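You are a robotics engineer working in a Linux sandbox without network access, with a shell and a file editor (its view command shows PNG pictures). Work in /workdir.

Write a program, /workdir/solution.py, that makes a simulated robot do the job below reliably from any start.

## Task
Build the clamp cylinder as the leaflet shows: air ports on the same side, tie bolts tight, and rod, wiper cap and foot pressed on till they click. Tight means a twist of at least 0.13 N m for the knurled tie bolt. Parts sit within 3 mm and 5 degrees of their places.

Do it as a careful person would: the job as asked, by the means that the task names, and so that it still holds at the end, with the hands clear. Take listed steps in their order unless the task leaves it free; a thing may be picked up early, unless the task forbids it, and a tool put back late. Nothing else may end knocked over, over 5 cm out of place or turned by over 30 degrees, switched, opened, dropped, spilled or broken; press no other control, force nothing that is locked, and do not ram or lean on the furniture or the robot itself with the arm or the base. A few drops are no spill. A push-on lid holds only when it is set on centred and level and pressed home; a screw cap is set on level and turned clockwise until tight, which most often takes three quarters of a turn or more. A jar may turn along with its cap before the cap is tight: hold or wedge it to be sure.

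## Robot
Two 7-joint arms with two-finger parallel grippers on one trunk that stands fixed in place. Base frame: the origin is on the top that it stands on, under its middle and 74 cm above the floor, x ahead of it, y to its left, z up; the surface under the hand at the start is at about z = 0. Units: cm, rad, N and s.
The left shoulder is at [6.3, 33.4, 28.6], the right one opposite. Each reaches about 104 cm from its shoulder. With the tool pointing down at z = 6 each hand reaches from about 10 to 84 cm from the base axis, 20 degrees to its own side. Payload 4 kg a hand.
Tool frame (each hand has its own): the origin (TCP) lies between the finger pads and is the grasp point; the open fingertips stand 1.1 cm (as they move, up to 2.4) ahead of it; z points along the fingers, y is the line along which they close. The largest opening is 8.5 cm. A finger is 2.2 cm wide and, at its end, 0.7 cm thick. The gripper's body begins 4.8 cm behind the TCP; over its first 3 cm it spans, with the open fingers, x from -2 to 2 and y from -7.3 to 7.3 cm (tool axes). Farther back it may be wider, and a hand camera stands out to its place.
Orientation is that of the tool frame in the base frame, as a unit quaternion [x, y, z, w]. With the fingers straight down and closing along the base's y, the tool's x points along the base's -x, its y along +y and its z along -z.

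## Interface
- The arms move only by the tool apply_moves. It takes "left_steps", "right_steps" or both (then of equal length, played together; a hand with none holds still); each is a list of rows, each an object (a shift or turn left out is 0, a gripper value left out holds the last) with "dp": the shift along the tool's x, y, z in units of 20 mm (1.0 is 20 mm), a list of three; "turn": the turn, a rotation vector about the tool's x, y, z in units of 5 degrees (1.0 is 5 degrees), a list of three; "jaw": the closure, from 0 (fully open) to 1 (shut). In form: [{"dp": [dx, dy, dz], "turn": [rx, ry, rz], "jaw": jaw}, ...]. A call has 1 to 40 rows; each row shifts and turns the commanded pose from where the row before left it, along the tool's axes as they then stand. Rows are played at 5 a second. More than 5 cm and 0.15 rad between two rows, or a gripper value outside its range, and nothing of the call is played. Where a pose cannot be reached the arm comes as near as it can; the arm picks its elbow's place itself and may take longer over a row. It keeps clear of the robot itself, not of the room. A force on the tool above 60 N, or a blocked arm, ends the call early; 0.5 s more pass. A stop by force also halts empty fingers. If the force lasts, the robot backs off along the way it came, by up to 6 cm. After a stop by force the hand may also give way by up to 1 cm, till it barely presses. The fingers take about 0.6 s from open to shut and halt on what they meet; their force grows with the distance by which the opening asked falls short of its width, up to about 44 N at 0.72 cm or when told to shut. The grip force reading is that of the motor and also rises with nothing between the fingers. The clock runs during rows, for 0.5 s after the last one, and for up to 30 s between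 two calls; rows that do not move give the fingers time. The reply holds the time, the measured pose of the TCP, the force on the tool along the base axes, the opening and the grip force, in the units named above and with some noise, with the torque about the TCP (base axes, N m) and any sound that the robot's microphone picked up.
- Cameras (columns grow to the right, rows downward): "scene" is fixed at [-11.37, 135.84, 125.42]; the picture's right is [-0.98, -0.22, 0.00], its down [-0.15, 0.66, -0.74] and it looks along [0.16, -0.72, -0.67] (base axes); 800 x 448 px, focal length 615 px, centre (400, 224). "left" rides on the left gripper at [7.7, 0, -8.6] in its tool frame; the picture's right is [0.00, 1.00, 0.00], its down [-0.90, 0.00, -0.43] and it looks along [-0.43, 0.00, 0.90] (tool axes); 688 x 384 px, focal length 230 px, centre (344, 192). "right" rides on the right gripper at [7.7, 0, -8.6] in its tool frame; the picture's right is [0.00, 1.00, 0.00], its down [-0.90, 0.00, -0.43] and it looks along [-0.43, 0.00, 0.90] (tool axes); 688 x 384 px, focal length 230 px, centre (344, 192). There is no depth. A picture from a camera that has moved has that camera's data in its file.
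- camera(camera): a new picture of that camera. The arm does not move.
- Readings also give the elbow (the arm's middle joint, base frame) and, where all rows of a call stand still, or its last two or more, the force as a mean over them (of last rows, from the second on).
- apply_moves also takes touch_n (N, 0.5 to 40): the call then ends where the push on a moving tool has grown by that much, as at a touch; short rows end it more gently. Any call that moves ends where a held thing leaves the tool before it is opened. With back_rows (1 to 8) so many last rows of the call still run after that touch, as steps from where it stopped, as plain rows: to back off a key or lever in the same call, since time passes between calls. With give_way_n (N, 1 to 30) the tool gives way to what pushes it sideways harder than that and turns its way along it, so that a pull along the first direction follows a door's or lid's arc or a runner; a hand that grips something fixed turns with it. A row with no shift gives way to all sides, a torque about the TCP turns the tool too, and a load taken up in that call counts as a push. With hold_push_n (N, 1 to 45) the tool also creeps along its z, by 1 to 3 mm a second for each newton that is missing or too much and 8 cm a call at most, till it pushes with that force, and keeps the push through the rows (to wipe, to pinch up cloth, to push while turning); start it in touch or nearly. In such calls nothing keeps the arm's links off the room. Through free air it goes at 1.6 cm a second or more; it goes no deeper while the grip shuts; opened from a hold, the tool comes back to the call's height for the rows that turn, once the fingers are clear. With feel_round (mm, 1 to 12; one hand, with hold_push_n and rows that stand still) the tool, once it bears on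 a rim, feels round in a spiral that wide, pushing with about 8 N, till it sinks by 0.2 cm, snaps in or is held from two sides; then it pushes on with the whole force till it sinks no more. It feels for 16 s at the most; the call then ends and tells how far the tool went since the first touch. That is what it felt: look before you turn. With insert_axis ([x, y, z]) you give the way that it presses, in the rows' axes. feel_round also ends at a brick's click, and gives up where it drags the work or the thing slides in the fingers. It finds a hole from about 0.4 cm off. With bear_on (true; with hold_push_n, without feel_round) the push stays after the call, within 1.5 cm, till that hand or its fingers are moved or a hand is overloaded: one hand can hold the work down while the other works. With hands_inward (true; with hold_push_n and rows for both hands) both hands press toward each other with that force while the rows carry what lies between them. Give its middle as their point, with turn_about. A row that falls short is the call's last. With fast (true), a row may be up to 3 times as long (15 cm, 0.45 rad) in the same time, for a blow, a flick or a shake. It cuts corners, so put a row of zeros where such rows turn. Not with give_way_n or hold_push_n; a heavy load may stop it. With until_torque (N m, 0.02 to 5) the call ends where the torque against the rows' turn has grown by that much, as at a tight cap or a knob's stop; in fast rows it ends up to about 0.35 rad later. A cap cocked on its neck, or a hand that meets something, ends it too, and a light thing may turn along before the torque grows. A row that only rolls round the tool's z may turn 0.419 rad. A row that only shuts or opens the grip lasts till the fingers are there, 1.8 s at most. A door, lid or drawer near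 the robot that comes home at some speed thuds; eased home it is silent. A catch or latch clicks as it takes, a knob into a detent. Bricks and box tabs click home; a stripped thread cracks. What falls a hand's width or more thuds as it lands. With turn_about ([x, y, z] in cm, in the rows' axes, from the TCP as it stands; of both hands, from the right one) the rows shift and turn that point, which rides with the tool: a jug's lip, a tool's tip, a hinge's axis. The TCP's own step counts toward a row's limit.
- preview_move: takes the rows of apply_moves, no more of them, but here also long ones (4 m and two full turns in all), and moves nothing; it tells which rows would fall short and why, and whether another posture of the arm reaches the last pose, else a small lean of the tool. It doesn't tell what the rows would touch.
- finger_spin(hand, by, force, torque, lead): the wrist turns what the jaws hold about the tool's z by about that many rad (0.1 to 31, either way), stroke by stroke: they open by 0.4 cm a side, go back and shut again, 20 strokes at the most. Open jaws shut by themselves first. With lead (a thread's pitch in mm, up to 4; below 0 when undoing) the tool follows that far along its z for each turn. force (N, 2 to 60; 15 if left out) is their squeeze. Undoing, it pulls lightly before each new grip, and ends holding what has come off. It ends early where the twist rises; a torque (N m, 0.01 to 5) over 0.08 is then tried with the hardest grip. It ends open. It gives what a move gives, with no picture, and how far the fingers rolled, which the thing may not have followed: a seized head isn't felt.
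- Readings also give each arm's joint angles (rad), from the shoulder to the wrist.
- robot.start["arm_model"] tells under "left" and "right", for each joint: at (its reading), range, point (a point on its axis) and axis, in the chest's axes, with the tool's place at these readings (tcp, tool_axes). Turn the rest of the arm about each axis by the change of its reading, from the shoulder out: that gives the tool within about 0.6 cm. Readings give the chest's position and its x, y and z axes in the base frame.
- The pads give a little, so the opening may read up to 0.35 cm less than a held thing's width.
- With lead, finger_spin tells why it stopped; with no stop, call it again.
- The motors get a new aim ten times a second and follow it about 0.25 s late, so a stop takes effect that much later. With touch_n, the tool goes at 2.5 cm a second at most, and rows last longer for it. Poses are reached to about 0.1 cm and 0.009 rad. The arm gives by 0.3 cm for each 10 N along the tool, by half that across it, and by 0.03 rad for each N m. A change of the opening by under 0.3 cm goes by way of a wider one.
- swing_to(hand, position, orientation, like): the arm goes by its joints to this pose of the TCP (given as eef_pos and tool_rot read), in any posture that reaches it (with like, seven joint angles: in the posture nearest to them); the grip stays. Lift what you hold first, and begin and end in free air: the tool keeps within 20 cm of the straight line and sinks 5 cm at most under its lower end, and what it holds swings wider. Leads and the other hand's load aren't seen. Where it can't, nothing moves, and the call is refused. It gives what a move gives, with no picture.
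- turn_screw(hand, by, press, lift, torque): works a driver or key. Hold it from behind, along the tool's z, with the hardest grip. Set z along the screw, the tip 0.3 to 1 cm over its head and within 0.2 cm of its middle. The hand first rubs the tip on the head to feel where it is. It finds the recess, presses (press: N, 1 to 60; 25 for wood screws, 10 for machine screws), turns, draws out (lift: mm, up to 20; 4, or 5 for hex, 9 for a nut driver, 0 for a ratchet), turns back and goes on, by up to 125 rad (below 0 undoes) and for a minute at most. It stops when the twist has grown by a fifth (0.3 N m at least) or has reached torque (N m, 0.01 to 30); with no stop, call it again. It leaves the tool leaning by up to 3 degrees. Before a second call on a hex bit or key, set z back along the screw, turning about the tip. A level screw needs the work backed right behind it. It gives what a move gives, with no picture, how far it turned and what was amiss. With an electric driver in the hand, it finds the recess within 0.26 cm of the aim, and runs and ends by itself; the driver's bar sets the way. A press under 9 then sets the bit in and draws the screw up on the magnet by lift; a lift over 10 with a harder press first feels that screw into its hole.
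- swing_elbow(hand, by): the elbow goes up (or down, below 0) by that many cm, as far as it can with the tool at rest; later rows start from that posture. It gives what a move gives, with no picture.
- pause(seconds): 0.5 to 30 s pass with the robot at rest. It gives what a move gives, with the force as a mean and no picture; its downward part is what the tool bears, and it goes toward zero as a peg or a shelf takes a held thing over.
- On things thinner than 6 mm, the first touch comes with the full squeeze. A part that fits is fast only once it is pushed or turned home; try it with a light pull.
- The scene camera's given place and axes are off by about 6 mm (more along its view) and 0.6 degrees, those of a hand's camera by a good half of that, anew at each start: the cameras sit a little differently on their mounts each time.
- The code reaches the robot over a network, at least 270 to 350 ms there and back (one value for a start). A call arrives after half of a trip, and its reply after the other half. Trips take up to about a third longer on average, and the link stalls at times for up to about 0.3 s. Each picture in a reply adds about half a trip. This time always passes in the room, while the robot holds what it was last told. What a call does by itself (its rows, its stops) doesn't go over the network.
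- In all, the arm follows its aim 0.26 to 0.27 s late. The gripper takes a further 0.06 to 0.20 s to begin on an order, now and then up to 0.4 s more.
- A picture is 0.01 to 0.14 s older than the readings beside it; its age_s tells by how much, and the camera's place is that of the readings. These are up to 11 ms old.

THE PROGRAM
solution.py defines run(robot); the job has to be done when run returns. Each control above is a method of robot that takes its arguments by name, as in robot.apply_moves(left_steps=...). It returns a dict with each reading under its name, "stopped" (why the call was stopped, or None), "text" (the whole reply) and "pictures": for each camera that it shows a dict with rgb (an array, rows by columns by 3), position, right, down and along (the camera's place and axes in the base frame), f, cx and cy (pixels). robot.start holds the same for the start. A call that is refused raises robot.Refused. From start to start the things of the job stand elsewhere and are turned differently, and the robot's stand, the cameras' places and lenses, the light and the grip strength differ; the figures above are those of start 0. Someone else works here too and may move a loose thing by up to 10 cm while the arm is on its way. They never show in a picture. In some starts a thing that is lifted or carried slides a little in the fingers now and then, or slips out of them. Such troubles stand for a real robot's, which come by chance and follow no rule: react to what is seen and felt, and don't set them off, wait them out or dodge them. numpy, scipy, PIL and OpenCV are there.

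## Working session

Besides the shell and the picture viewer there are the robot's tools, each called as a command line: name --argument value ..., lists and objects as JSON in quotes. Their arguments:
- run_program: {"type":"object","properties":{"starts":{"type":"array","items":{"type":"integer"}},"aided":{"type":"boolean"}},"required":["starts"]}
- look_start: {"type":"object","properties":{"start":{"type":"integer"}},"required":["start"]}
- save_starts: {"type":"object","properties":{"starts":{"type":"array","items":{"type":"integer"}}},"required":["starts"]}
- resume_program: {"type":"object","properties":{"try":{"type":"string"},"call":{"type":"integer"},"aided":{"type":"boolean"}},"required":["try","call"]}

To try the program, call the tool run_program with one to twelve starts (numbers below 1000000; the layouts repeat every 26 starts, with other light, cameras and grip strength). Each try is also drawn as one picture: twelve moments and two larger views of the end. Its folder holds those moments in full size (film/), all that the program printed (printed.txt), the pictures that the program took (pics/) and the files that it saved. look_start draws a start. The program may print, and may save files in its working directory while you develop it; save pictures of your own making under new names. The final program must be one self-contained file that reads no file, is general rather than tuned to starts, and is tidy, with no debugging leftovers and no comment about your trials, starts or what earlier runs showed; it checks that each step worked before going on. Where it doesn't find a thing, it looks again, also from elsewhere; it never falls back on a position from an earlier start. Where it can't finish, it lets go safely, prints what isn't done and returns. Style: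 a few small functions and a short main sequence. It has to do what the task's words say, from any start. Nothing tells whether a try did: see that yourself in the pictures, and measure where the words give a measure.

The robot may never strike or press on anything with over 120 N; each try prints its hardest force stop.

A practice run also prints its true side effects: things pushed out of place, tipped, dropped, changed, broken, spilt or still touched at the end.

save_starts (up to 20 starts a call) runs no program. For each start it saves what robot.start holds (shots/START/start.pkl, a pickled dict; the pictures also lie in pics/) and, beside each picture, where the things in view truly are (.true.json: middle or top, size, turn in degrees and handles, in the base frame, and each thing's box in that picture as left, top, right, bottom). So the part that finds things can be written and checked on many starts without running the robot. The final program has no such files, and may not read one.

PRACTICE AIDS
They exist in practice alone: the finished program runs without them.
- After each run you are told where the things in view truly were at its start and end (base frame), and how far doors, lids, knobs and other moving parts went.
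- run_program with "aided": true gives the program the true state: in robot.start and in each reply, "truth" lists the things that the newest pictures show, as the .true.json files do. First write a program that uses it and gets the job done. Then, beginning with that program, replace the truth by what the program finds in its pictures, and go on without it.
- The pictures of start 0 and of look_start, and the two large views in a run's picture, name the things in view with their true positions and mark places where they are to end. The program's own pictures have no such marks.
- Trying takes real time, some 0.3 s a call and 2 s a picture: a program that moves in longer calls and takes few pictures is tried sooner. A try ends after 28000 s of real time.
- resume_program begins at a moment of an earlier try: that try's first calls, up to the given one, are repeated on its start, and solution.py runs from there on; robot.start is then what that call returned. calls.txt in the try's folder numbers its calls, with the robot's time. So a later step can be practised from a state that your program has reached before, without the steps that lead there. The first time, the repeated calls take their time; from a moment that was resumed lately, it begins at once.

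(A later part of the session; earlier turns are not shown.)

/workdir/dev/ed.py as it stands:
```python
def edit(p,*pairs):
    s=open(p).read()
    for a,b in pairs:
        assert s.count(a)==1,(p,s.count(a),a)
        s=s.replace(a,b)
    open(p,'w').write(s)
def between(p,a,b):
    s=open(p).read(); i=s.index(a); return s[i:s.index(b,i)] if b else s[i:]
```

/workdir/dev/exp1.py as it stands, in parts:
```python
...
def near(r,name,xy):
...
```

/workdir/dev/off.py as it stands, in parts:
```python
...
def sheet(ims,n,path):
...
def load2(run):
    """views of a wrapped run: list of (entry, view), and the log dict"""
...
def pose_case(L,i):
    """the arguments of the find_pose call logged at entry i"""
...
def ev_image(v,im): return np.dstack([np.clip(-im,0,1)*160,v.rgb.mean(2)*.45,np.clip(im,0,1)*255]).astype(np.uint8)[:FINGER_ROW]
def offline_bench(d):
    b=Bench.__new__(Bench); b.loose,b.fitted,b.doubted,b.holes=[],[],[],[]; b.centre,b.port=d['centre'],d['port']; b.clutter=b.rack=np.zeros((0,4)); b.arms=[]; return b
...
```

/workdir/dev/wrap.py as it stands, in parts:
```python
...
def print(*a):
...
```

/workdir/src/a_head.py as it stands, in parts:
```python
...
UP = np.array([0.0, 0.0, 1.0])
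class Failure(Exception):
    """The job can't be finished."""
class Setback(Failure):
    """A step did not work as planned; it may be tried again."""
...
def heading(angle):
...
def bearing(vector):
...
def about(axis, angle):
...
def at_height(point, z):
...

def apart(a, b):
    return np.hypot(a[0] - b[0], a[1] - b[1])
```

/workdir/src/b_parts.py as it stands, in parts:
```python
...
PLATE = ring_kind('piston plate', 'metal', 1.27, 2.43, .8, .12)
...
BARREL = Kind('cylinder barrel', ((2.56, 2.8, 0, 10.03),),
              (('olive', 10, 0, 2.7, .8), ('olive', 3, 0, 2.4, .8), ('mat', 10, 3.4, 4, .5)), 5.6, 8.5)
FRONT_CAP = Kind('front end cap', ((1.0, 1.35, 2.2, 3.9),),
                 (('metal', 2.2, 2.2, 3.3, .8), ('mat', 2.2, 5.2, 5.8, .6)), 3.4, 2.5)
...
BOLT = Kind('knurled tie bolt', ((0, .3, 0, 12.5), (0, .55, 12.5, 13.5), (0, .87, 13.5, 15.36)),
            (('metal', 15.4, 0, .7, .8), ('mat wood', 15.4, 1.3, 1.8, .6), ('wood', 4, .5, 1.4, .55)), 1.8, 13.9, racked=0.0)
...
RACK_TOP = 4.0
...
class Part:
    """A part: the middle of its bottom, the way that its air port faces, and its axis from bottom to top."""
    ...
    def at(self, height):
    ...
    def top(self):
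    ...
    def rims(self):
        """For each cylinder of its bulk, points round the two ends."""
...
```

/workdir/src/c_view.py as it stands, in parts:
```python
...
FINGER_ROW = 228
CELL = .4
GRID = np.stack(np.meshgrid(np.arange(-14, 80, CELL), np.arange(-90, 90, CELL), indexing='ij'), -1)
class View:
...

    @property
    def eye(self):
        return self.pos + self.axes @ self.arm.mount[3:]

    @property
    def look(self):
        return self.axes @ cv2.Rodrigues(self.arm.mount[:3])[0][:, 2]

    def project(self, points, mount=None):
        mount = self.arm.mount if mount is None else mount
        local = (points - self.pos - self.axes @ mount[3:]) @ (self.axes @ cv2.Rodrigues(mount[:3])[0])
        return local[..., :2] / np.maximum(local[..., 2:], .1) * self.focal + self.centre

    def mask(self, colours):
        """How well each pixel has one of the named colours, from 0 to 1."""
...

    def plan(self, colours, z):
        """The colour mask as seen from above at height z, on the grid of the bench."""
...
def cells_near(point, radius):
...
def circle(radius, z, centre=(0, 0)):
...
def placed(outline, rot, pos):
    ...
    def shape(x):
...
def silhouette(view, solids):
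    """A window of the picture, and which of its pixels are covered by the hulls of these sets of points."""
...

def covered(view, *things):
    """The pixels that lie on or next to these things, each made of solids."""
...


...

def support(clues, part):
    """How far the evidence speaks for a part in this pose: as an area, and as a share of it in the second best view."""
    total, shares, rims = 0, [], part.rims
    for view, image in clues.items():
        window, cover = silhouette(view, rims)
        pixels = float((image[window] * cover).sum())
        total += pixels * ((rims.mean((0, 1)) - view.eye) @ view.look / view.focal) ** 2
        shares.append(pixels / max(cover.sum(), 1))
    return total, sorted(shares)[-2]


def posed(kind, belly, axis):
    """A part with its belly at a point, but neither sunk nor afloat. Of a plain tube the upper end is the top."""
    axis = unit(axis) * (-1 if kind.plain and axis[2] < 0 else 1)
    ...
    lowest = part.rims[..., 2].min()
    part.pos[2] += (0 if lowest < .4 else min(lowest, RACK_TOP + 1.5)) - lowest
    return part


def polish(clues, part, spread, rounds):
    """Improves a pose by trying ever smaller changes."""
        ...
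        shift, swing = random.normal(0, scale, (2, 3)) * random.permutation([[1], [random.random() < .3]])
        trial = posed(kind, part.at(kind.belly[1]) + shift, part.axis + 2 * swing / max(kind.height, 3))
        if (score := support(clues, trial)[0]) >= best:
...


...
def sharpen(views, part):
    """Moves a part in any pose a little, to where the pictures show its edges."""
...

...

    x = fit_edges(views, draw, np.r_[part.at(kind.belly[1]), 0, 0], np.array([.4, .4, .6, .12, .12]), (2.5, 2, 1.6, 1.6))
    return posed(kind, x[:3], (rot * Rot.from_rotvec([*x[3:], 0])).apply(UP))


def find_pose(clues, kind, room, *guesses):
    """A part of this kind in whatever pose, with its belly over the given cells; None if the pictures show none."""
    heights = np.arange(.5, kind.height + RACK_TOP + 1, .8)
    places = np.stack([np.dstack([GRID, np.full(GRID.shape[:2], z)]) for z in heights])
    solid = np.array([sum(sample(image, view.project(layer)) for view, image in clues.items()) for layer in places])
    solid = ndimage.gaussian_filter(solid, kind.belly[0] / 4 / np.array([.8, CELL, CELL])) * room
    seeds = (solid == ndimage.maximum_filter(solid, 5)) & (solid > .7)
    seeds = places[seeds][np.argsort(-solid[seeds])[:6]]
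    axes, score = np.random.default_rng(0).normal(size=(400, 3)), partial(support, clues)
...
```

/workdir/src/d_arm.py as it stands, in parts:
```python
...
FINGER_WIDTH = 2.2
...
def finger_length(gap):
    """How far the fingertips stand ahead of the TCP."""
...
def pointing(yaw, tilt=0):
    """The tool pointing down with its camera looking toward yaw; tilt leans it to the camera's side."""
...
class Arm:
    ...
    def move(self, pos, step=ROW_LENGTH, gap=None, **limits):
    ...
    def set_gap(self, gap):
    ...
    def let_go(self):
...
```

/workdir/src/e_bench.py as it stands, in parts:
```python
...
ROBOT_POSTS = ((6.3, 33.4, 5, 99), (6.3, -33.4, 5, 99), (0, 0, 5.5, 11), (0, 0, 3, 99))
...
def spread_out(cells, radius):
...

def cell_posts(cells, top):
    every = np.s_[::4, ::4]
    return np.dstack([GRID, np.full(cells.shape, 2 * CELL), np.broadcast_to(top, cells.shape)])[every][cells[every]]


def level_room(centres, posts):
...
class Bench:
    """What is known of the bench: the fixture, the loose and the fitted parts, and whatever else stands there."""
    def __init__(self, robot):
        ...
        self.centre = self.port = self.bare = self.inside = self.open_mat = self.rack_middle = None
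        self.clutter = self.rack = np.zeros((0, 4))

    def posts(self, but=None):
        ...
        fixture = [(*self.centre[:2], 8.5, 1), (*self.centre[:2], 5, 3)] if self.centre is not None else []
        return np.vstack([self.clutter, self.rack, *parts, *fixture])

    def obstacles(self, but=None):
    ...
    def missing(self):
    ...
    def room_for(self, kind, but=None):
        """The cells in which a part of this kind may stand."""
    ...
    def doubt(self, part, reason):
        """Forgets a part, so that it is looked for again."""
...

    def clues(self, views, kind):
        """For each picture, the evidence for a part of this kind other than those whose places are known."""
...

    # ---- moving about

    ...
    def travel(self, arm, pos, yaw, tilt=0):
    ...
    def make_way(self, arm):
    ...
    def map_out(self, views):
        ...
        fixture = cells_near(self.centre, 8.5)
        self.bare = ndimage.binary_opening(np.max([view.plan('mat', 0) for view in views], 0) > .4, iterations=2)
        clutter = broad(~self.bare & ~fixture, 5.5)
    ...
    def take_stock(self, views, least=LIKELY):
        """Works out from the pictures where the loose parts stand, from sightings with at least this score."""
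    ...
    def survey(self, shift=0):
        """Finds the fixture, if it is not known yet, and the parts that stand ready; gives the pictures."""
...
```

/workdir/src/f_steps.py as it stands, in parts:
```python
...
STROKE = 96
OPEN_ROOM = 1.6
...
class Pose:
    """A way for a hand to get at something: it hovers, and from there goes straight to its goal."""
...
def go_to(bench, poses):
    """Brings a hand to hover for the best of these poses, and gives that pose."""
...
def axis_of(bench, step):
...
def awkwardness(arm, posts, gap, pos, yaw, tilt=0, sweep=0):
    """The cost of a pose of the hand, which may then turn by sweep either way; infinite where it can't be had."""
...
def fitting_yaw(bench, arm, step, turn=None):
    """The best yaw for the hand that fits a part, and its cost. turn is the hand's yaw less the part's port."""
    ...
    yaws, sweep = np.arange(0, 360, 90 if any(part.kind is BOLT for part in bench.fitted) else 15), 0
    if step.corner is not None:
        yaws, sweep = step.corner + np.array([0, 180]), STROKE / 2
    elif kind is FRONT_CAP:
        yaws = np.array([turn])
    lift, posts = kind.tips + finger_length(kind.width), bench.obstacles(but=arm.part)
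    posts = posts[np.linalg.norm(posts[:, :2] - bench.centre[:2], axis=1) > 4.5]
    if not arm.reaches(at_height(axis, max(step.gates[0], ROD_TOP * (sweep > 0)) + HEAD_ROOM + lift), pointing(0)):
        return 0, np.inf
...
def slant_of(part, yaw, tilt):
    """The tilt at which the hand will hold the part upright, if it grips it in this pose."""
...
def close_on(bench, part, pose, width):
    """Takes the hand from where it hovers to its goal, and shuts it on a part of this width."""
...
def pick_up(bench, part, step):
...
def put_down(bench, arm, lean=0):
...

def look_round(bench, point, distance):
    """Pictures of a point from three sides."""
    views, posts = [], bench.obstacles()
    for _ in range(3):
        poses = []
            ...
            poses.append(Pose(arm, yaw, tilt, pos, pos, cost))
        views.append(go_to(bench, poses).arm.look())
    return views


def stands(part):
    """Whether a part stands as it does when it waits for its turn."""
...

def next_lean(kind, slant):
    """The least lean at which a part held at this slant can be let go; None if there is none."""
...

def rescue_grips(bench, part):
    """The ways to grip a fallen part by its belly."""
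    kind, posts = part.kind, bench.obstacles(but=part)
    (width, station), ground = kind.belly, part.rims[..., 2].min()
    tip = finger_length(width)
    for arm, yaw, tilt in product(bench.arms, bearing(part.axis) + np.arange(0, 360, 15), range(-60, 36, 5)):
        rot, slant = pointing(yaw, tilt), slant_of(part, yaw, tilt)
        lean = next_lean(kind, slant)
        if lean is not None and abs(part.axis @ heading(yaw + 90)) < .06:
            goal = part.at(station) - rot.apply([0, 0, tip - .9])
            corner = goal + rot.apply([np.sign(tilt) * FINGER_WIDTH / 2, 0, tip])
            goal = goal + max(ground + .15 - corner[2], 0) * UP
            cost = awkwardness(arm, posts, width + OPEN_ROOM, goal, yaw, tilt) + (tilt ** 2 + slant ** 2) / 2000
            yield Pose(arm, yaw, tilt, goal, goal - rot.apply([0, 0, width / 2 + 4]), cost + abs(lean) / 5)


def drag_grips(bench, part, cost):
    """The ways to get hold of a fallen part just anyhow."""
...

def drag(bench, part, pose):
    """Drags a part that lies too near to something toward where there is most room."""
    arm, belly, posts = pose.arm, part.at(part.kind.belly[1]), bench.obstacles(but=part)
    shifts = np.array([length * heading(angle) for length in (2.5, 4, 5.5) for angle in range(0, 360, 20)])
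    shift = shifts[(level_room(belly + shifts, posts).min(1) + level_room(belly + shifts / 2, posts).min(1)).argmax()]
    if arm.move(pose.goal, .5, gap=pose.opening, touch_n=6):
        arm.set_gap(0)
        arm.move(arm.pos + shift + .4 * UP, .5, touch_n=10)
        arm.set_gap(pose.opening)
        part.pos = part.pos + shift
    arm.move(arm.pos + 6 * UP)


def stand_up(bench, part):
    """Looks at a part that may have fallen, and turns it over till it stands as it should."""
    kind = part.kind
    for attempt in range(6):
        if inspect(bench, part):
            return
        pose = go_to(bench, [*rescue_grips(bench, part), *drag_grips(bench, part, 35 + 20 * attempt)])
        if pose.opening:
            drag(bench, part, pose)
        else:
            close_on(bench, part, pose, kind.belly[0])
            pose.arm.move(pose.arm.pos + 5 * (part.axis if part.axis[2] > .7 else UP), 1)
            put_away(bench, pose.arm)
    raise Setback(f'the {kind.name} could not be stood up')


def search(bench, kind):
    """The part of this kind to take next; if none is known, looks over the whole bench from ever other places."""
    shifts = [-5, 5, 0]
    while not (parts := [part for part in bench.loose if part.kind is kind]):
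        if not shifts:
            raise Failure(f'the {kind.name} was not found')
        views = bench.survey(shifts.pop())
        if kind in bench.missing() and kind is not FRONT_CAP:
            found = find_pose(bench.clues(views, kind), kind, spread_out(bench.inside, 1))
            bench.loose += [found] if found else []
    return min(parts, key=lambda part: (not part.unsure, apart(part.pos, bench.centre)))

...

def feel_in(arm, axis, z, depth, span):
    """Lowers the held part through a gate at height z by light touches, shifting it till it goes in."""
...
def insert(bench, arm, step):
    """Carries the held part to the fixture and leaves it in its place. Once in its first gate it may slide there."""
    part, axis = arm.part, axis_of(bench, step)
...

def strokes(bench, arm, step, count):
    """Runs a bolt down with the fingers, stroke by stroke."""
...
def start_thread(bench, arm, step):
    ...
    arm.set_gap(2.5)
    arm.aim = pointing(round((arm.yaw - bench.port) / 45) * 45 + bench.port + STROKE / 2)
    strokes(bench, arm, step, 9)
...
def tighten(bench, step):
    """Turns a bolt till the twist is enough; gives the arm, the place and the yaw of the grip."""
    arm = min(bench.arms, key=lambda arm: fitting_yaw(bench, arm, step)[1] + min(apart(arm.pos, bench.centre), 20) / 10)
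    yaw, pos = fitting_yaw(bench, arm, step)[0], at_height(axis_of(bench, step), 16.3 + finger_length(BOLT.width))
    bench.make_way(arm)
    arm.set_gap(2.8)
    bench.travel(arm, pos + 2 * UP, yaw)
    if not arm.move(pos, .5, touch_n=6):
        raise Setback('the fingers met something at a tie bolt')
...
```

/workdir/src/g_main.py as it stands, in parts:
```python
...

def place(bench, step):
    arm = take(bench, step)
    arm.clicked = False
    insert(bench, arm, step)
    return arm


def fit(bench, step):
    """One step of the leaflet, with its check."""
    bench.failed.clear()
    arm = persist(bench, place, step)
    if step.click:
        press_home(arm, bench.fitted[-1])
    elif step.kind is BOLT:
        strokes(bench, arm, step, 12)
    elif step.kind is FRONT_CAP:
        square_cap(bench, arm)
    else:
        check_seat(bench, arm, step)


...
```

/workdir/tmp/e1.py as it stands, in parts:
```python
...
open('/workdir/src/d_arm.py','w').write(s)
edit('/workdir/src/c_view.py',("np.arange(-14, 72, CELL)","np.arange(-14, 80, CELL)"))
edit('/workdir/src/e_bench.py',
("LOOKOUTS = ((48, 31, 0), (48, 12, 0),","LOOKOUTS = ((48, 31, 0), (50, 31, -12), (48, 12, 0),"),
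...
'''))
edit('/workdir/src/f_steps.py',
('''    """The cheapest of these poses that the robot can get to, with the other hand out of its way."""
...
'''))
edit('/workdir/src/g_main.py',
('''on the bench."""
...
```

```bash
cd /workdir && cp -r src old/src_022 && python3 - <<'E'
import sys; sys.path.insert(0,'dev')
from ed import edit, between
edit('src/b_parts.py',
('''    @property
    def spheres(self):''','''    @property
    def solids(self):
        """Sets of points whose hulls make up the part."""
        if self.kind is FRONT_CAP:
            return [self.rims[0], about('z', self.port).apply(block(3.5, 3.5, 2.2)) + self.pos]
        return list(self.rims)

    @property
    def belly(self):
        return self.at(self.kind.belly[1])

    @property
    def spheres(self):'''))
edit('src/a_head.py',
('''def apart(a, b):
    return np.hypot(a[0] - b[0], a[1] - b[1])
''','''def apart(a, b):
    return np.hypot(a[0] - b[0], a[1] - b[1])


def block(half_x, half_y, top):
    return np.array(list(product((-half_x, half_x), (-half_y, half_y), (0, top))), float)
'''))
p='src/c_view.py'
edit(p,(between(p,'def covered(','def support('),'''def covered(view, solid):
    """The pixels that lie on or next to the hull of these points."""
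    image = np.zeros(view.rgb.shape[:2], np.uint8)
    if ((solid - view.eye) @ view.look).min() > 1:
        window, image[window] = silhouette(view, solid[None])
    return cv2.dilate(image, np.ones((5, 5)))


def evidence(view, kind, scenery):
    """For each pixel: up to 1 where it has the colours of the kind and nothing else explains them, -1 on the mat."""
    like, covers = view.mask(kind.colours), [covered(view, solid) for solid, _ in scenery]
    size = int(2 * (kind.radius + 1.2) * view.focal / max(view.eye[2] - kind.height, 12)) | 1
    disc = cv2.getStructuringElement(cv2.MORPH_ELLIPSE, (size, size))
    familiar = np.maximum(view.mask('mat wood'), np.max(covers, 0))
    explained = cv2.dilate((cv2.filter2D(familiar, -1, disc / disc.sum()) < .1).astype(np.uint8), disc)
    explained = explained * view.mask('steel black glare')
    for cover, (_, colours) in zip(covers, scenery):
        explained = np.maximum(explained, cover * view.mask(colours + ' glare'))
    bare = np.maximum(view.mask('mat'), view.mask('wood') / 3) * ~ndimage.binary_fill_holes(like > .5)
    clues = (like - explained).clip(0) - bare * (1 - like)
    clues[FINGER_ROW:] = 0
    return clues


'''),
('''    """A part with its belly at a point, but neither sunk nor afloat. Of a plain tube the upper end is the top."""''',
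 '''    """A part with its belly at a point, or on the bench if that is about as high. A plain tube has its top up."""'''),
('''    part.pos[2] += (0 if lowest < .4 else min(lowest, RACK_TOP + 1.5)) - lowest
''','''    part.pos[2] -= lowest * (lowest < .4)
'''),
('posed(kind, part.at(kind.belly[1]) + shift,','posed(kind, part.belly + shift,'),
('np.r_[part.at(kind.belly[1]), 0, 0]','np.r_[part.belly, 0, 0]'),
('''    """A part of this kind in whatever pose, with its belly over the given cells; None if the pictures show none."""
    heights = np.arange(.5, kind.height + RACK_TOP + 1, .8)
''','''    """A part of this kind in whatever pose; None if the pictures show none. room tells how high it may rest on each cell."""
    heights = np.arange(.5, kind.height + room.max(), .8)
'''),
('''np.array([.8, CELL, CELL])) * room
''','''np.array([.8, CELL, CELL]))
    solid *= (room > 0) & (places[..., 2] < room + kind.height)
'''))
p='src/e_bench.py'
edit(p,(between(p,'    def clues(','    # ---- moving'),'''    def scenery(self):
        """The things whose places are known: sets of points whose hulls make them up, each with its colours."""
        screws = [block(.5, .5, .9) + [x, y, 0] for x, y in product((-5.1, 5.1), (-5.7, 5.7))]
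        fixture = [(block(6.2, 6.8, 1), 'black')] + [(solid, 'steel') for solid in [block(3.5, 3.5, 2.6)] + screws]
        bases = [np.vstack([circle(radius, z, (x, y))[:, 0] for z in (0, min(top, 14))]) for x, y, radius, top in ROBOT_POSTS]
        shut_in = BARREL.height * any(part.kind is BARREL for part in self.fitted)
        parts = [part for part in self.loose if not part.unsure] + [part for part in self.fitted if part.top > shut_in]
        return ([(placed(solid, about('z', self.port), self.centre), colours) for solid, colours in fixture]
                + [(np.vstack([self.rack[:, [0, 1, 3]], self.rack[:, :3] * [1, 1, 0]]), 'wood')]
                + [(solid, 'steel black') for solid in bases]
                + [(solid, part.kind.colours) for part in parts for solid in part.solids])

    def find_fallen(self, views, kind, cells, *guesses):
        """A part of this kind over these cells, other than those whose places are known; None if none is to be seen."""
        work = max([part.top for part in self.fitted], default=0) * cells_near(self.centre, 6)
        room = (np.maximum(work, RACK_TOP) + 1) * cells * spread_out(self.inside, 1)
        return find_pose({view: evidence(view, kind, self.scenery()) for view in views}, kind, room, *guesses)

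    def map_litter(self, views, part):
        """Notes whatever else lies round a part, as its fall may have knocked things about."""
        own = np.any([cells_near(post, post[2] + .9) for post in np.array(part.posts)], 0)
        cells = self.open_mat & cells_near(part.belly, 10) & ~own & ~bare_mat(views)
        self.litter = cell_posts(ndimage.binary_opening(cells), 2.5, 2)

'''),
('''def cell_posts(cells, top):
    every = np.s_[::4, ::4]
    return np.dstack([GRID, np.full(cells.shape, 2 * CELL), np.broadcast_to(top, cells.shape)])[every][cells[every]]
''','''def bare_mat(views):
    return np.max([view.plan('mat', 0) for view in views], 0) > .4


def cell_posts(cells, top, stride=4):
    posts = np.dstack([GRID, np.full(cells.shape, stride / 2 * CELL), np.broadcast_to(top, cells.shape)])
    return posts[::stride, ::stride][cells[::stride, ::stride]]
'''),
("ndimage.binary_opening(np.max([view.plan('mat', 0) for view in views], 0) > .4, iterations=2)","ndimage.binary_opening(bare_mat(views), iterations=2)"),
("self.clutter = self.rack = np.zeros((0, 4))","self.clutter = self.litter = self.rack = np.zeros((0, 4))"),
("np.vstack([self.clutter, self.rack, *parts, *fixture])","np.vstack([self.clutter, self.litter, self.rack, *parts, *fixture])"))
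p='src/f_steps.py'
edit(p,(between(p,'def stands(','def next_lean('),'''def stands(bench, part):
    """Whether a part stands as it does when it waits for its turn."""
    kind = part.kind
    sway = np.linalg.norm(part.axis - UP) * max(kind.radius, kind.height / 2)
    free = bench.room_for(kind, but=part)[cells_near(part.pos, CELL)].all()
    return free and sway < .5 and abs(part.belly[2] - kind.rest - kind.belly[1]) < .5


def in_place(bench, part, step):
    """Whether a part has fallen right into its place."""
    return np.linalg.norm(part.pos - at_height(axis_of(bench, step), step.seat)) < .8 and part.axis[2] > .95


def inspect(bench, part):
    """Finds out where and how a part lies, from afar and then from near."""
    kind, views, point = part.kind, [], at_height(part.pos, part.kind.height / 3)
    for distance, span in ((42, 25), (22 + kind.height, 4)):
        views += look_round(bench, point, distance)
        found = bench.find_fallen(views, kind, cells_near(part.belly, span), replace(part))
        if not found:
            raise bench.doubt(part, 'is not to be seen')
        part.pos, part.axis, point = found.pos, found.axis, found.at(kind.height / 2)
    bench.map_litter(views, part)


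'''),
(between(p,'def rescue_grips(','def drag_grips('),'''def rescue_grips(bench, part):
    """The ways to grip a fallen part by its belly."""
    kind, posts = part.kind, bench.obstacles(but=part)
    width, ground = kind.belly[0], part.rims[..., 2].min()
    tip = finger_length(width)
    for arm, yaw, tilt, depth in product(bench.arms, bearing(part.axis) + np.arange(0, 360, 15), range(-60, 36, 5), (.9, .1)):
        rot, slant = pointing(yaw, tilt), slant_of(part, yaw, tilt)
        lean = next_lean(kind, slant)
        if lean is not None and abs(part.axis @ heading(yaw + 90)) < .06:
            goal = part.belly - rot.apply([0, 0, tip - depth])
            corner = goal + rot.apply([np.sign(tilt) * FINGER_WIDTH / 2, 0, tip])
            goal = goal + max(ground + .15 - corner[2], 0) * UP
            cost = awkwardness(arm, posts, width + OPEN_ROOM, goal, yaw, tilt) + (tilt ** 2 + slant ** 2) / 2000
            yield Pose(arm, yaw, tilt, goal, goal - rot.apply([0, 0, width / 2 + 4]), cost + abs(lean) / 5 - 6 * (depth - .9))


'''),
(between(p,'def drag(','def feel_in('),'''def drag(bench, part, pose):
    """Drags a part that lies too near to something toward where there is most room."""
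    arm, posts, own = pose.arm, bench.obstacles(but=part), np.array(part.posts)[:, :3]
    shifts = [length * heading(angle) for length in (2.5, 4, 5.5) for angle in range(0, 360, 20)]
    shift = max(shifts, key=lambda shift: level_room(part.belly + [shift], posts).min() + level_room(own + shift / 2, posts).min())
    bench.failed.append(pose)
    if arm.move(pose.goal, .5, gap=pose.opening, touch_n=6):
        arm.set_gap(0)
        arm.move(arm.pos + shift + .4 * UP, .5, touch_n=10)
        arm.set_gap(pose.opening)
        part.pos = part.pos + shift
        bench.failed.clear()
    arm.move(arm.pos + 6 * UP)


def stand_up(bench, part, step):
    """Looks at a part that may have fallen, and turns it over till it stands as it should."""
    for attempt in range(6):
        inspect(bench, part)
        if stands(bench, part) or in_place(bench, part, step):
            return
        reluctance = 35 + 20 * (attempt - len(bench.failed))
        pose = go_to(bench, [*rescue_grips(bench, part), *drag_grips(bench, part, reluctance)])
        if pose.opening:
            drag(bench, part, pose)
        else:
            close_on(bench, part, pose, part.kind.belly[0])
            pose.arm.move(pose.arm.pos + 5 * (part.axis if part.axis[2] > .7 else UP), 1)
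            put_away(bench, pose.arm)
    raise Setback(f'the {part.kind.name} could not be stood up')


def search(bench, kind):
    """The part of this kind to take next; if none is known, looks over the whole bench from ever other places."""
    shifts = [-5, 5, 0]
    while not (parts := [part for part in bench.loose if part.kind is kind]):
        if not shifts:
            raise Failure(f'the {kind.name} was not found')
        views = bench.survey(shifts.pop())
        if kind in bench.missing() and kind is not FRONT_CAP:
            letdowns = sum(cells_near(part.belly, 3) for part in bench.doubted if part.kind is kind)
            found = bench.find_fallen(views, kind, letdowns < 2)
            bench.loose += [found] if found else []
    return min(parts, key=lambda part: (not part.unsure, apart(part.pos, bench.centre)))


# ---------------------------------------------------------------- fitting parts

def fetch(bench, step):
    """The part for a step, standing. Tall parts that are lost are looked for first, as they may be in the way."""
    for kind in bench.missing():
        if kind.height > 2 * RACK_TOP:
            search(bench, kind)
    part = search(bench, step.kind)
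    if part.unsure and part.kind is not FRONT_CAP:
        stand_up(bench, part, step)
    return part


def take(bench, part, step):
    """Takes up a part in an upright grip; gives the arm that holds it."""
    for _ in range(3):
        arm = pick_up(bench, part, step)
        if abs(arm.tilt) < 3:
            return arm
        put_down(bench, arm)
    raise Setback(f'no upright grip on the {step.kind.name}')


def reach_over(bench, step):
    """Brings the handier hand, open, over a part that stands in its place; gives that arm."""
    arm = min(bench.arms, key=lambda arm: fitting_yaw(bench, arm, step)[1] + min(apart(arm.pos, bench.centre), 20) / 10)
    bench.make_way(arm)
    arm.width = step.kind.width
    arm.let_go()
    bench.travel(arm, at_height(axis_of(bench, step), step.seat + step.kind.height + 3), fitting_yaw(bench, arm, step)[0])
    return arm


'''),
('''    if step.corner is not None:
        arm.part = part
        start_thread(bench, arm, step)
    bench.loose.remove(part)
    bench.fitted.append(Part(part.kind, at_height(axis, step.seat), bench.port))
    arm.let_go()
''',''),
('"""Carries the held part to the fixture and leaves it in its place. Once in its first gate it may slide there."""',
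 '"""Carries the held part to the fixture and lowers it into its place. Once in its first gate it may slide there."""'),
('''    arm = min(bench.arms, key=lambda arm: fitting_yaw(bench, arm, step)[1] + min(apart(arm.pos, bench.centre), 20) / 10)
    yaw, pos = fitting_yaw(bench, arm, step)[0], at_height(axis_of(bench, step), 16.3 + finger_length(BOLT.width))
    bench.make_way(arm)
    arm.set_gap(2.8)
    bench.travel(arm, pos + 2 * UP, yaw)
''','''    arm = reach_over(bench, step)
    yaw, pos = bolt_yaw(bench, arm), at_height(axis_of(bench, step), 16.3 + finger_length(BOLT.width))
'''),
('''def strokes(bench''','''def bolt_yaw(bench, arm):
    """The yaw of a hand that stands over a bolt, midway in its stroke."""
    return round((arm.yaw - bench.port) / 45) * 45 + bench.port


def strokes(bench'''),
("pointing(round((arm.yaw - bench.port) / 45) * 45 + bench.port + STROKE / 2)","pointing(bolt_yaw(bench, arm) + STROKE / 2)"),
("arm, posts, own = pose.arm, bench.obstacles(but=part), np.array(part.posts)[:, :3]","arm, posts, own = pose.arm, bench.obstacles(but=part), np.array(part.posts)[:, :3]"))
p='src/g_main.py'
edit(p,(between(p,'def place(','    if step.click:'),'''def place(bench, step):
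    """Gets a part into its place; gives the arm that stands over it."""
    part = fetch(bench, step)
    arm = reach_over(bench, step) if in_place(bench, part, step) else take(bench, part, step)
    arm.clicked = False
    if arm.part:
        insert(bench, arm, step)
    if step.corner is not None:
        start_thread(bench, arm, step)
    bench.loose.remove(part)
    bench.fitted.append(Part(part.kind, at_height(axis_of(bench, step), step.seat), bench.port))
    arm.let_go()
    return arm


def fit(bench, step):
    """One step of the leaflet, with its check."""
    bench.failed, bench.litter = [], bench.litter[:0]
    arm = persist(bench, place, step)
'''))
E
grep -n "belly\[1\]" src/*.py; python3 dev/build.py; cat dev/slip.py; cat tmp/t2.py
```

```text
src/b_parts.py:123:        return self.at(self.kind.belly[1])
src/c_view.py:323:    part = Part(kind, belly - kind.belly[1] * axis, axis=axis, unsure=True)
src/c_view.py:353:    outlines = [contour(kind, rot.inv().apply(view.eye - part.pos)) - kind.belly[1] * UP for view in views]
src/c_view.py:375:    trials += [posed(kind, part.at(kind.height - kind.belly[1]), axis) for part in trials
src/f_steps.py:240:    return free and sway < .5 and abs(part.belly[2] - kind.rest - kind.belly[1]) < .5
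1672 lines

# ---- artificial drops
_KEYS = %KEYS%
@hook(None, 'find_pose')
def _(old, views, kind, room, *g):
    others = [o for o in _G['bench'].loose + _G['bench'].fitted if not o.unsure]
    t = _time.process_time(); p = old(views, kind, room, *g); _LOG[-1]['found'] = p and (kind.name, p.pos, p.axis); _LOG[-1]['nviews'] = len(views)
    _LOG[-1]['others'] = [(o.kind.name, o.pos) for o in others]; _LOG[-1]['room'] = np.packbits(room); _LOG[-1]['sought'] = kind.name
    if p:
        c = p.at(kind.height / 2); T = _truth(kind.name, c)
        tr('  pose', kind.name, len(views), c, 'tilt', round(np.degrees(np.arccos(p.axis[2])), 1), 'az', round(bearing(p.axis)), 'TRUE', T and (np.array(T['centre']) - c, T['tilt']), 'cpu', round(_time.process_time() - t))
    else: tr('  pose', kind.name, len(views), None)
    return p
@hook(None, 'go_to')
def _(old, bench, poses):
    import sys
    p = old(bench, poses); who = sys._getframe(2).f_code.co_name
    if who != 'approach': tr('   go', who, p.arm.side, round(p.yaw), round(p.tilt), p.goal, 'cost', round(p.cost, 1), p.opening or '')
    return p

@hook(None, 'pick_up')
def _(old, bench, part, step):
    arm = old(bench, part, step); start = arm.robot.start
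    plan = min(_KEYS.items(), key=lambda kv: np.abs(np.array(kv[0]) - (start['left_eef_pos'] + start['right_eef_pos'])).sum())[1]
    name = next((n for n in plan if globals()[n.rstrip('!')] is part.kind), None)
    if name:
        plan.remove(name); rng = np.random.default_rng(int(arm.readings['time'] * 10)); v = [*rng.normal(0, .15, 2).tolist(), 0]
        if name.endswith('!'): arm.aim = pointing(arm.yaw, arm.tilt - 45); arm.move(arm.pos)
        tr('INJECT', name)
        arm.play([{'dp': v}, {'jaw': jaw(arm.width + .5), 'dp': v}, {'dp': v}, {'dp': v}, {'jaw': 1}, {}, {}, {}, {}])
    return arm
exec(open('/workdir/dev/off.py').read())
import time
keep=[]
for run in sys.argv[2:]:
    L,d=load2(run); keep.append(d); seen=0
    for i,e in enumerate(L):
        if 'nviews' in e and any(w in e['sought'] for w in sys.argv[1].split(',')):
            print(run[-2:],end=' '); pose_report(L,d,i)
```

```bash
cd /workdir && python3 - <<'E'
import sys; sys.path.insert(0,'dev')
from ed import edit, between
edit('src/b_parts.py',('''        """Sets of points whose hulls make up the part."""
        if self.kind is FRONT_CAP:
''','''        """Sets of points whose hulls make up the part. The turn of the front cap counts only once it is fitted."""
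        if self.kind is FRONT_CAP and self.pos[2] > 0:
'''))
edit('src/c_view.py',('''        window, image[window] = silhouette(view, solid[None])
''','''        window, cover = silhouette(view, solid[None])
        image[window] = cover
'''))
p='dev/off.py'
s=open(p).read(); s=s[:s.index('def offline_bench')]+'''def offline_bench(L,d):
    b=Bench.__new__(Bench); b.loose,b.fitted,b.doubted,b.holes,b.failed=[],[],[],[],[]; b.centre,b.port=d['centre'],d['port']; b.clutter=b.litter=b.rack=np.zeros((0,4)); b.arms=[]
    b.take_stock([e['view'] for e in L[:next(i for i,e in enumerate(L) if e['tag']!='look_from')] if e['pos'][2]>25]); return b
def pose_report(L,d,i,cache={}):
    import time; t=time.time()
    V,k,room,oth=pose_case(L,i)
    if id(d) not in cache: cache[id(d)]=offline_bench(L,d)
    b=cache[id(d)]; b.loose=[o for o in oth if apart(o.pos,b.centre)>4.5]; b.fitted=[replace(o,port=b.port) for o in oth if apart(o.pos,b.centre)<=4.5]
    old=L[i]['found']; g=[Part(k,old[1],axis=old[2])] if old and len(V)==6 else []
    p=b.find_fallen(V,k,room)
    T=[t for j in range(i-L[i]['nviews']+1,i+1) for t in L[j]['truth'] if t['name']==k.name]
    if not p or not T: print(i,k.name,len(V),p and p.pos,'old',old and old[1]); return
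    c=p.at(k.height/2); T=min(T,key=lambda t:np.linalg.norm(t['centre']-c)); e=np.linalg.norm(np.array(T['centre'])-c)
    eo=old and np.linalg.norm(np.array(T['centre'])-old[1]-old[2]*k.height/2)
    print(i,k.name[-8:],len(V),'err %.2f'%e,'old',eo and round(eo,2),'tilt',np.degrees(np.arccos(p.axis[2])).round(),T['tilt'],'t',round(time.time()-t),flush=True)
def state_at(L,d,nfit,gone=()):
    b=offline_bench(L,d)
    for st in (INSIDE+BOLTS+OUTSIDE)[:nfit]:
        b.loose.remove(min([p for p in b.loose if p.kind is st.kind],key=lambda p:apart(p.pos,b.centre))); b.fitted.append(Part(st.kind,at_height(axis_of(b,st),st.seat),b.port))
    return b
'''
open(p,'w').write(s)
E
cat > tmp/t3.py <<'E'
exec(open('/workdir/dev/off.py').read())
import time
ims=[]
for run,t0,nfit,k,c in (('022_start117',969,12,BOLT,(24.8,.4,8.6)),('022_start114',953,12,BOLT,(29.3,-22.1,.6)),('022_start115',346,4,PLATE,(11.3,34.5,.4))):
    L,d=load2(run); E=[e for e in L if e['time']>t0]; b=state_at(L,d,nfit); part=min([p for p in b.loose if p.kind is k],key=lambda p:apart(p.pos,b.centre)); part.unsure=True
    for n in (3,6):
        V=[e['view'] for e in E[:n]]; t=time.time(); p=b.find_fallen(V,k,cells_near(np.array(c),25))
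        print(run,n,p and (p.at(k.height/2)-c,p.axis,p.pos,np.round(support({v:evidence(v,k,b.scenery()) for v in V},p),2),stands(b,p)),round(time.time()-t))
    ims+=[ev_image(v,evidence(v,k,b.scenery())) for v in V[:2]]
    if p:
        part.pos,part.axis=p.pos,p.axis; b.map_litter(V,part); print(len(b.litter),b.litter[:,:2].mean(0) if len(b.litter) else '')
sheet(ims,2,'tmp/a.png')
E
python3 tmp/t3.py
```

```text
022_start117 3 None 10
022_start117 6 (array([0.44, 1.81, 1.  ]), array([-0.15, -0.11,  0.98]), array([26.42,  3.09,  2.06]), array([11.77,  0.29]), np.False_) 21
0 
022_start114 3 (array([ 0.01, -0.05,  0.08]), array([-0.61, -0.79,  0.05]), array([ 34.  , -16.08,   0.3 ]), array([37.58,  0.8 ]), np.False_) 9
022_start114 6 (array([-0.04, -0.03,  0.08]), array([-0.61, -0.79,  0.05]), array([ 33.97, -16.08,   0.3 ]), array([68.08,  0.75]), np.False_) 17
13 [ 27.29 -29.51]
022_start115 3 None 1
022_start115 6 (array([-0.09, -0.07,  0.4 ]), array([-0.06,  0.16,  0.99]), array([11.23, 34.37,  0.4 ]), array([30.08,  0.32]), np.False_) 13
35 [ 8.56 42.25]
```

View /workdir/tmp/a.png

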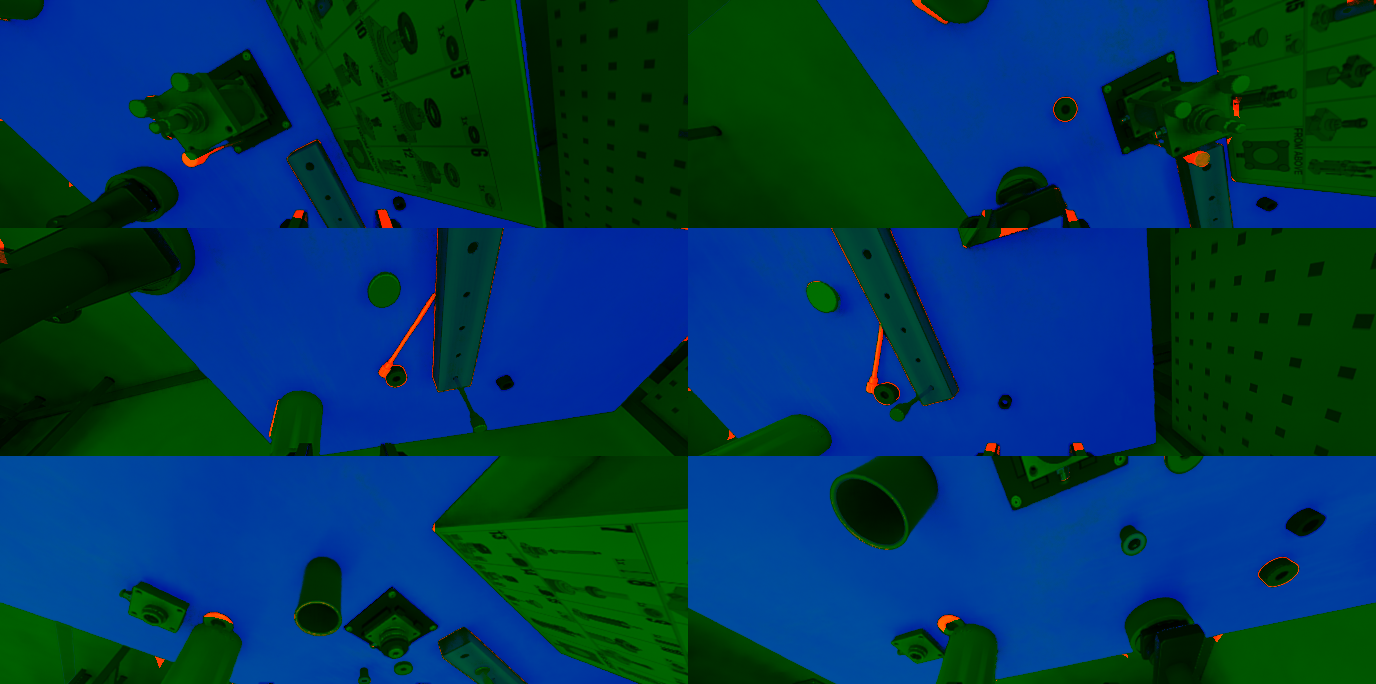

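```bash
cd /workdir && cat > tmp/t4.py <<'E'
exec(open('/workdir/dev/off.py').read())
import time
L,d=load2('022_start117'); E=[e for e in L if e['time']>969]; b=state_at(L,d,12); k=BOLT; c=np.array((24.8,.4,8.6))
min([p for p in b.loose if p.kind is k],key=lambda p:apart(p.pos,b.centre)).unsure=True
V=[e['view'] for e in E[:3]]; C={v:evidence(v,k,b.scenery()) for v in V}
p=polish(C,Part(k,c-7.68*UP),.3,400); print(p.at(7.68)-c,p.axis,p.pos,support(C,p),[round(support({v:C[v],0:0} if 0 else {v:C[v],V[i-1]:C[V[i-1]]},p)[1],2) for i,v in enumerate(V)])
q=sharpen(V,p); print(q.at(7.68)-c,q.axis,q.pos,support(C,q))
import builtins
_s=support; best=[]
def support(c,p):
    r=_s(c,p); best.append((r[0],r[1],p)); return r
f=b.find_fallen(V,k,cells_near(c,25)); r=max(best,key=lambda x:x[0]); print(r[:2],r[2].belly,r[2].axis,r[2].pos)
ims=[]
for v in V:
    u=v.project(c); w=10*v.focal/np.linalg.norm(c-v.eye); px=400; kk=2*w/px
    W=lambda im: cv2.warpAffine(np.float32(im),np.float32([[kk,0,u[0]-w],[0,kk,u[1]-w]]),(px,px),flags=cv2.WARP_INVERSE_MAP|cv2.INTER_NEAREST).clip(0,255).astype(np.uint8)
    im=W(ev_image(v,C[v]))
    for pp,col in ((q,(255,255,255)),(r[2],(255,0,255))):
        for x in (v.project(pp.rims.reshape(-1,3))-u+w)/kk: cv2.circle(im,(int(x[0]),int(x[1])),1,col,-1)
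    ims.append(im)
sheet(ims,3,'tmp/a.png')
E
python3 tmp/t4.py
```

```text
[-0.75  0.5   0.84] [0.01 0.06 1.  ] [23.97  0.43  1.77] (np.float64(7.134507653279705), np.float64(0.3328557499119493)) [np.float64(-0.0), np.float64(0.33), np.float64(-0.0)]
[-0.76  0.4   0.94] [0.01 0.08 1.  ] [23.95  0.17  1.88] (np.float64(6.825881712407376), np.float64(0.31475812822628485))
(np.float64(7.30109134950677), 0.0) [47.26 31.18  7.  ] [0.77 0.61 0.17] [36.13 22.36  4.48]
```

View /workdir/tmp/a.png

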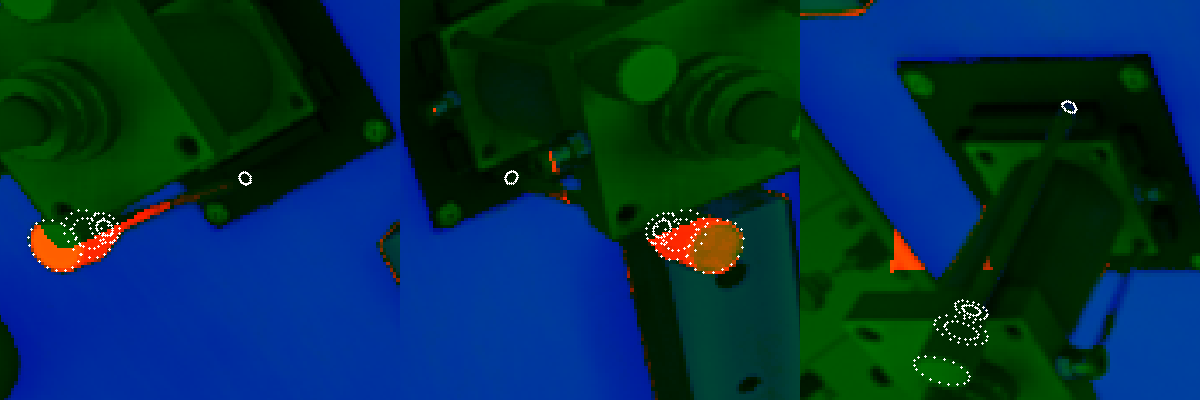

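```bash
cd /workdir && python3 - <<'E'
import sys; sys.path.insert(0,'dev')
from ed import edit, between
p='src/c_view.py'
edit(p,(between(p,'def support(','def posed('),'''def support(clues, part):
    """How far the views agree on a part in this pose: as an area, and as its share in the second best view."""
    areas, shares, rims = [], [], part.rims
    for view, image in clues.items():
        window, cover = silhouette(view, rims)
        pixels = float((image[window] * cover).sum())
        areas.append(pixels * ((rims.mean((0, 1)) - view.eye) @ view.look / view.focal) ** 2)
        shares.append(pixels / max(cover.sum(), 1))
    return sum(areas) - .7 * max(areas), sorted(shares)[-2]


'''))
p='src/f_steps.py'
edit(p,('''def look_round(bench, point, distance):
    """Pictures of a point from three sides."""
    views, posts = [], bench.obstacles()
''','''def look_round(bench, point, distance, views):
    """Adds pictures of a point from three more sides."""
    posts = bench.obstacles()
'''),
('''        views.append(go_to(bench, poses).arm.look())
    return views
''','''        views.append(go_to(bench, poses).arm.look())
'''),
(between(p,'def inspect(','def next_lean('),'''def inspect(bench, part):
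    """Finds out where and how a part lies, from afar and then from near."""
    kind, views, point = part.kind, [], at_height(part.pos, part.kind.height / 2)
    for distance, span in ((42, 25), (22 + kind.height, 4)):
        for _ in range(2):
            look_round(bench, point, distance, views)
            if found := bench.find_fallen(views, kind, cells_near(part.belly, span), replace(part)):
                break
        else:
            raise bench.doubt(part, 'is not to be seen')
        part.pos, part.axis, point = found.pos, found.axis, found.at(kind.height / 2)
    bench.map_litter(views, part)


'''))
E
cat > tmp/t2.py <<'E'
exec(open('/workdir/dev/off.py').read())
keep=[]
for run in sys.argv[1:]:
    L,d=load2(run); keep.append(d); seen={}
    for i,e in enumerate(L):
        if 'nviews' in e and seen.setdefault(e['sought'],0)<4:
            seen[e['sought']]+=1; print(run[-2:],end=' '); pose_report(L,d,i)
E
export OMP_NUM_THREADS=1 OPENBLAS_NUM_THREADS=1
(python3 tmp/t2.py 019_start12 019_start18 020_start8 018_start24 > tmp/r1.txt 2>&1 &) ; (python3 tmp/t3.py; python3 tmp/t2.py 020_start2 020_start7 019_start15 018_start19) > tmp/r2.txt 2>&1; cat tmp/r1.txt tmp/r2.txt | cut -c1-170
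```

```text
12 35 on plate 3 err 0.45 old 0.43 tilt 11.0 180 t 18
12 38 on plate 6 err 0.07 old 0.07 tilt 1.0 180 t 7
12 57 nze bush 3 err 0.04 old 0.04 tilt 84.0 83 t 5
12 60 nze bush 6 err 0.03 old 0.02 tilt 84.0 83 t 7
12 63 nze bush 3 err 0.03 old 0.03 tilt 1.0 0 t 4
12 66 nze bush 6 err 0.05 old 0.05 tilt 1.0 0 t 8
12 73 tie bolt 3 err 0.17 old 0.17 tilt 105.0 104 t 12
12 76 tie bolt 6 err 0.13 old 0.11 tilt 103.0 104 t 11
12 79 tie bolt 3 err 0.22 old 0.25 tilt 89.0 88 t 7
12 82 tie bolt 6 err 0.19 old 0.18 tilt 88.0 88 t 10
18 56 ide ring 16 err 0.10 old 0.1 tilt 2.0 0 t 45
18 59 ide ring 3 err 0.11 old 0.11 tilt 1.0 0 t 6
18 62 ide ring 6 err 0.07 old 0.07 tilt 0.0 0 t 9
18 74 ston rod 3 err 0.07 old 0.07 tilt 111.0 111 t 17
18 77 ston rod 6 err 0.08 old 0.08 tilt 112.0 111 t 22
18 80 ston rod 3 err 0.07 old 0.07 tilt 93.0 94 t 16
18 83 ston rod 6 err 0.03 old 0.03 tilt 94.0 94 t 23
18 133 iper cap 3 err 0.05 old 0.05 tilt 1.0 0 t 7
18 136 iper cap 6 err 0.04 old 0.04 tilt 1.0 0 t 11
t8 26 w buffer 3 err 0.05 old 0.05 tilt 1.0 0 t 31
t8 29 w buffer 6 err 0.05 old 0.04 tilt 1.0 0 t 9
t8 62 nze bush 3 err 0.06 old 0.06 tilt 0.0 0 t 7
t8 65 nze bush 6 err 0.06 old 0.06 tilt 0.0 0 t 10
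t8 74 iper cap 3 err 0.08 old 0.08 tilt 1.0 0 t 6
t8 77 iper cap 6 err 0.07 old 0.08 tilt 1.0 0 t 9
24 27 ton seal 3 err 0.07 old None tilt 2.0 0 t 20
24 44 ton seal 3 err 0.07 old 0.07 tilt 1.0 0 t 5
24 47 ton seal 6 err 0.09 old 0.08 tilt 1.0 0 t 9
24 74 nze bush 3 err 0.04 old 0.49 tilt 80.0 83 t 5
24 77 nze bush 6 err 0.04 old 0.48 tilt 83.0 83 t 8
24 80 nze bush 3 err 0.08 old 0.39 tilt 81.0 83 t 6
24 83 nze bush 6 err 0.08 old 0.89 tilt 83.0 83 t 8
022_start117 3 None 10
022_start117 6 (array([0.43, 1.79, 1.01]), array([-0.15, -0.11,  0.98]), array([26.4 ,  3.05,  2.06]), array([7.93, 0.28]), np.False_) 18
0 
022_start114 3 (array([ 0.01, -0.05,  0.08]), array([-0.61, -0.79,  0.05]), array([ 34.  , -16.08,   0.3 ]), array([27.95,  0.81]), np.False_) 8
022_start114 6 (array([-0.04, -0.03,  0.08]), array([-0.61, -0.79,  0.05]), array([ 33.98, -16.08,   0.3 ]), array([58.97,  0.77]), np.False_) 16
13 [ 27.29 -29.51]
022_start115 3 None 1
022_start115 6 (array([-0.08, -0.07,  0.39]), array([-0.09,  0.14,  0.99]), array([11.25, 34.37,  0.4 ]), array([25.36,  0.32]), np.False_) 11
35 [ 8.56 42.25]
t2 44 r barrel 3 err 0.05 old 0.05 tilt 90.0 90 t 28
t2 47 r barrel 6 err 0.05 old 0.05 tilt 90.0 90 t 12
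t2 50 r barrel 3 err 0.08 old 0.07 tilt 89.0 90 t 7
t2 53 r barrel 6 err 0.05 old 0.05 tilt 89.0 90 t 12
t2 133 tie bolt 3 err 0.10 old 0.1 tilt 1.0 0 t 9
t2 136 tie bolt 6 err 0.03 old 0.03 tilt 0.0 0 t 14
t7 26 piston 3 err 0.13 old 0.12 tilt 137.0 135 t 30
t7 29 piston 6 err 0.08 old 0.08 tilt 135.0 135 t 14
t7 32 piston 3 err 0.13 old 0.13 tilt 119.0 119 t 9
t7 35 piston 6 err 0.11 old 0.11 tilt 118.0 119 t 12
t7 67 on plate 3 err 0.07 old 0.07 tilt 1.0 0 t 6
t7 70 on plate 6 err 0.06 old 0.06 tilt 1.0 0 t 9
t7 74 on plate 3 err 0.05 old 0.04 tilt 0.0 0 t 7
t7 77 on plate 6 err 0.07 old 0.07 tilt 1.0 0 t 11
t7 97 r barrel 3 err 0.04 old 0.05 tilt 89.0 90 t 8
t7 100 r barrel 6 err 0.05 old 0.05 tilt 90.0 90 t 10
t7 103 r barrel 3 err 0.05 old 0.04 tilt 90.0 90 t 6
t7 106 r barrel 6 err 0.05 old 0.06 tilt 90.0 90 t 10
t7 133 amp foot 3 err 0.06 old 0.06 tilt 59.0 60 t 5
t7 136 amp foot 6 err 0.06 old 0.06 tilt 59.0 60 t 9
t7 139 amp foot 3 err 0.11 old 0.11 tilt 1.0 0 t 6
t7 142 amp foot 6 err 0.10 old 0.1 tilt 0.0 0 t 9
15 36 ide ring 3 err 0.06 old 0.08 tilt 1.0 0 t 25
15 39 ide ring 6 err 0.06 old 0.06 tilt 1.0 0 t 7
15 67 ust boot 3 err 0.37 old 0.35 tilt 89.0 0 t 4
15 70 ust boot 6 err 0.03 old 0.02 tilt 1.0 0 t 7
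19 24 piston 3 err 0.10 old 0.09 tilt 0.0 0 t 21
19 27 piston 6 err 0.05 old 0.05 tilt 1.0 0 t 10
19 59 tie bolt 3 err 0.03 old 0.04 tilt 2.0 2 t 6
19 62 tie bolt 6 err 0.05 old 0.05 tilt 2.0 2 t 9
19 67 tie bolt 3 err 0.12 old 0.11 tilt 88.0 87 t 11
19 70 tie bolt 6 err 0.17 old 0.18 tilt 87.0 87 t 11
19 88 ust boot 3 err 0.10 old 0.04 tilt 82.0 90 t 6
```

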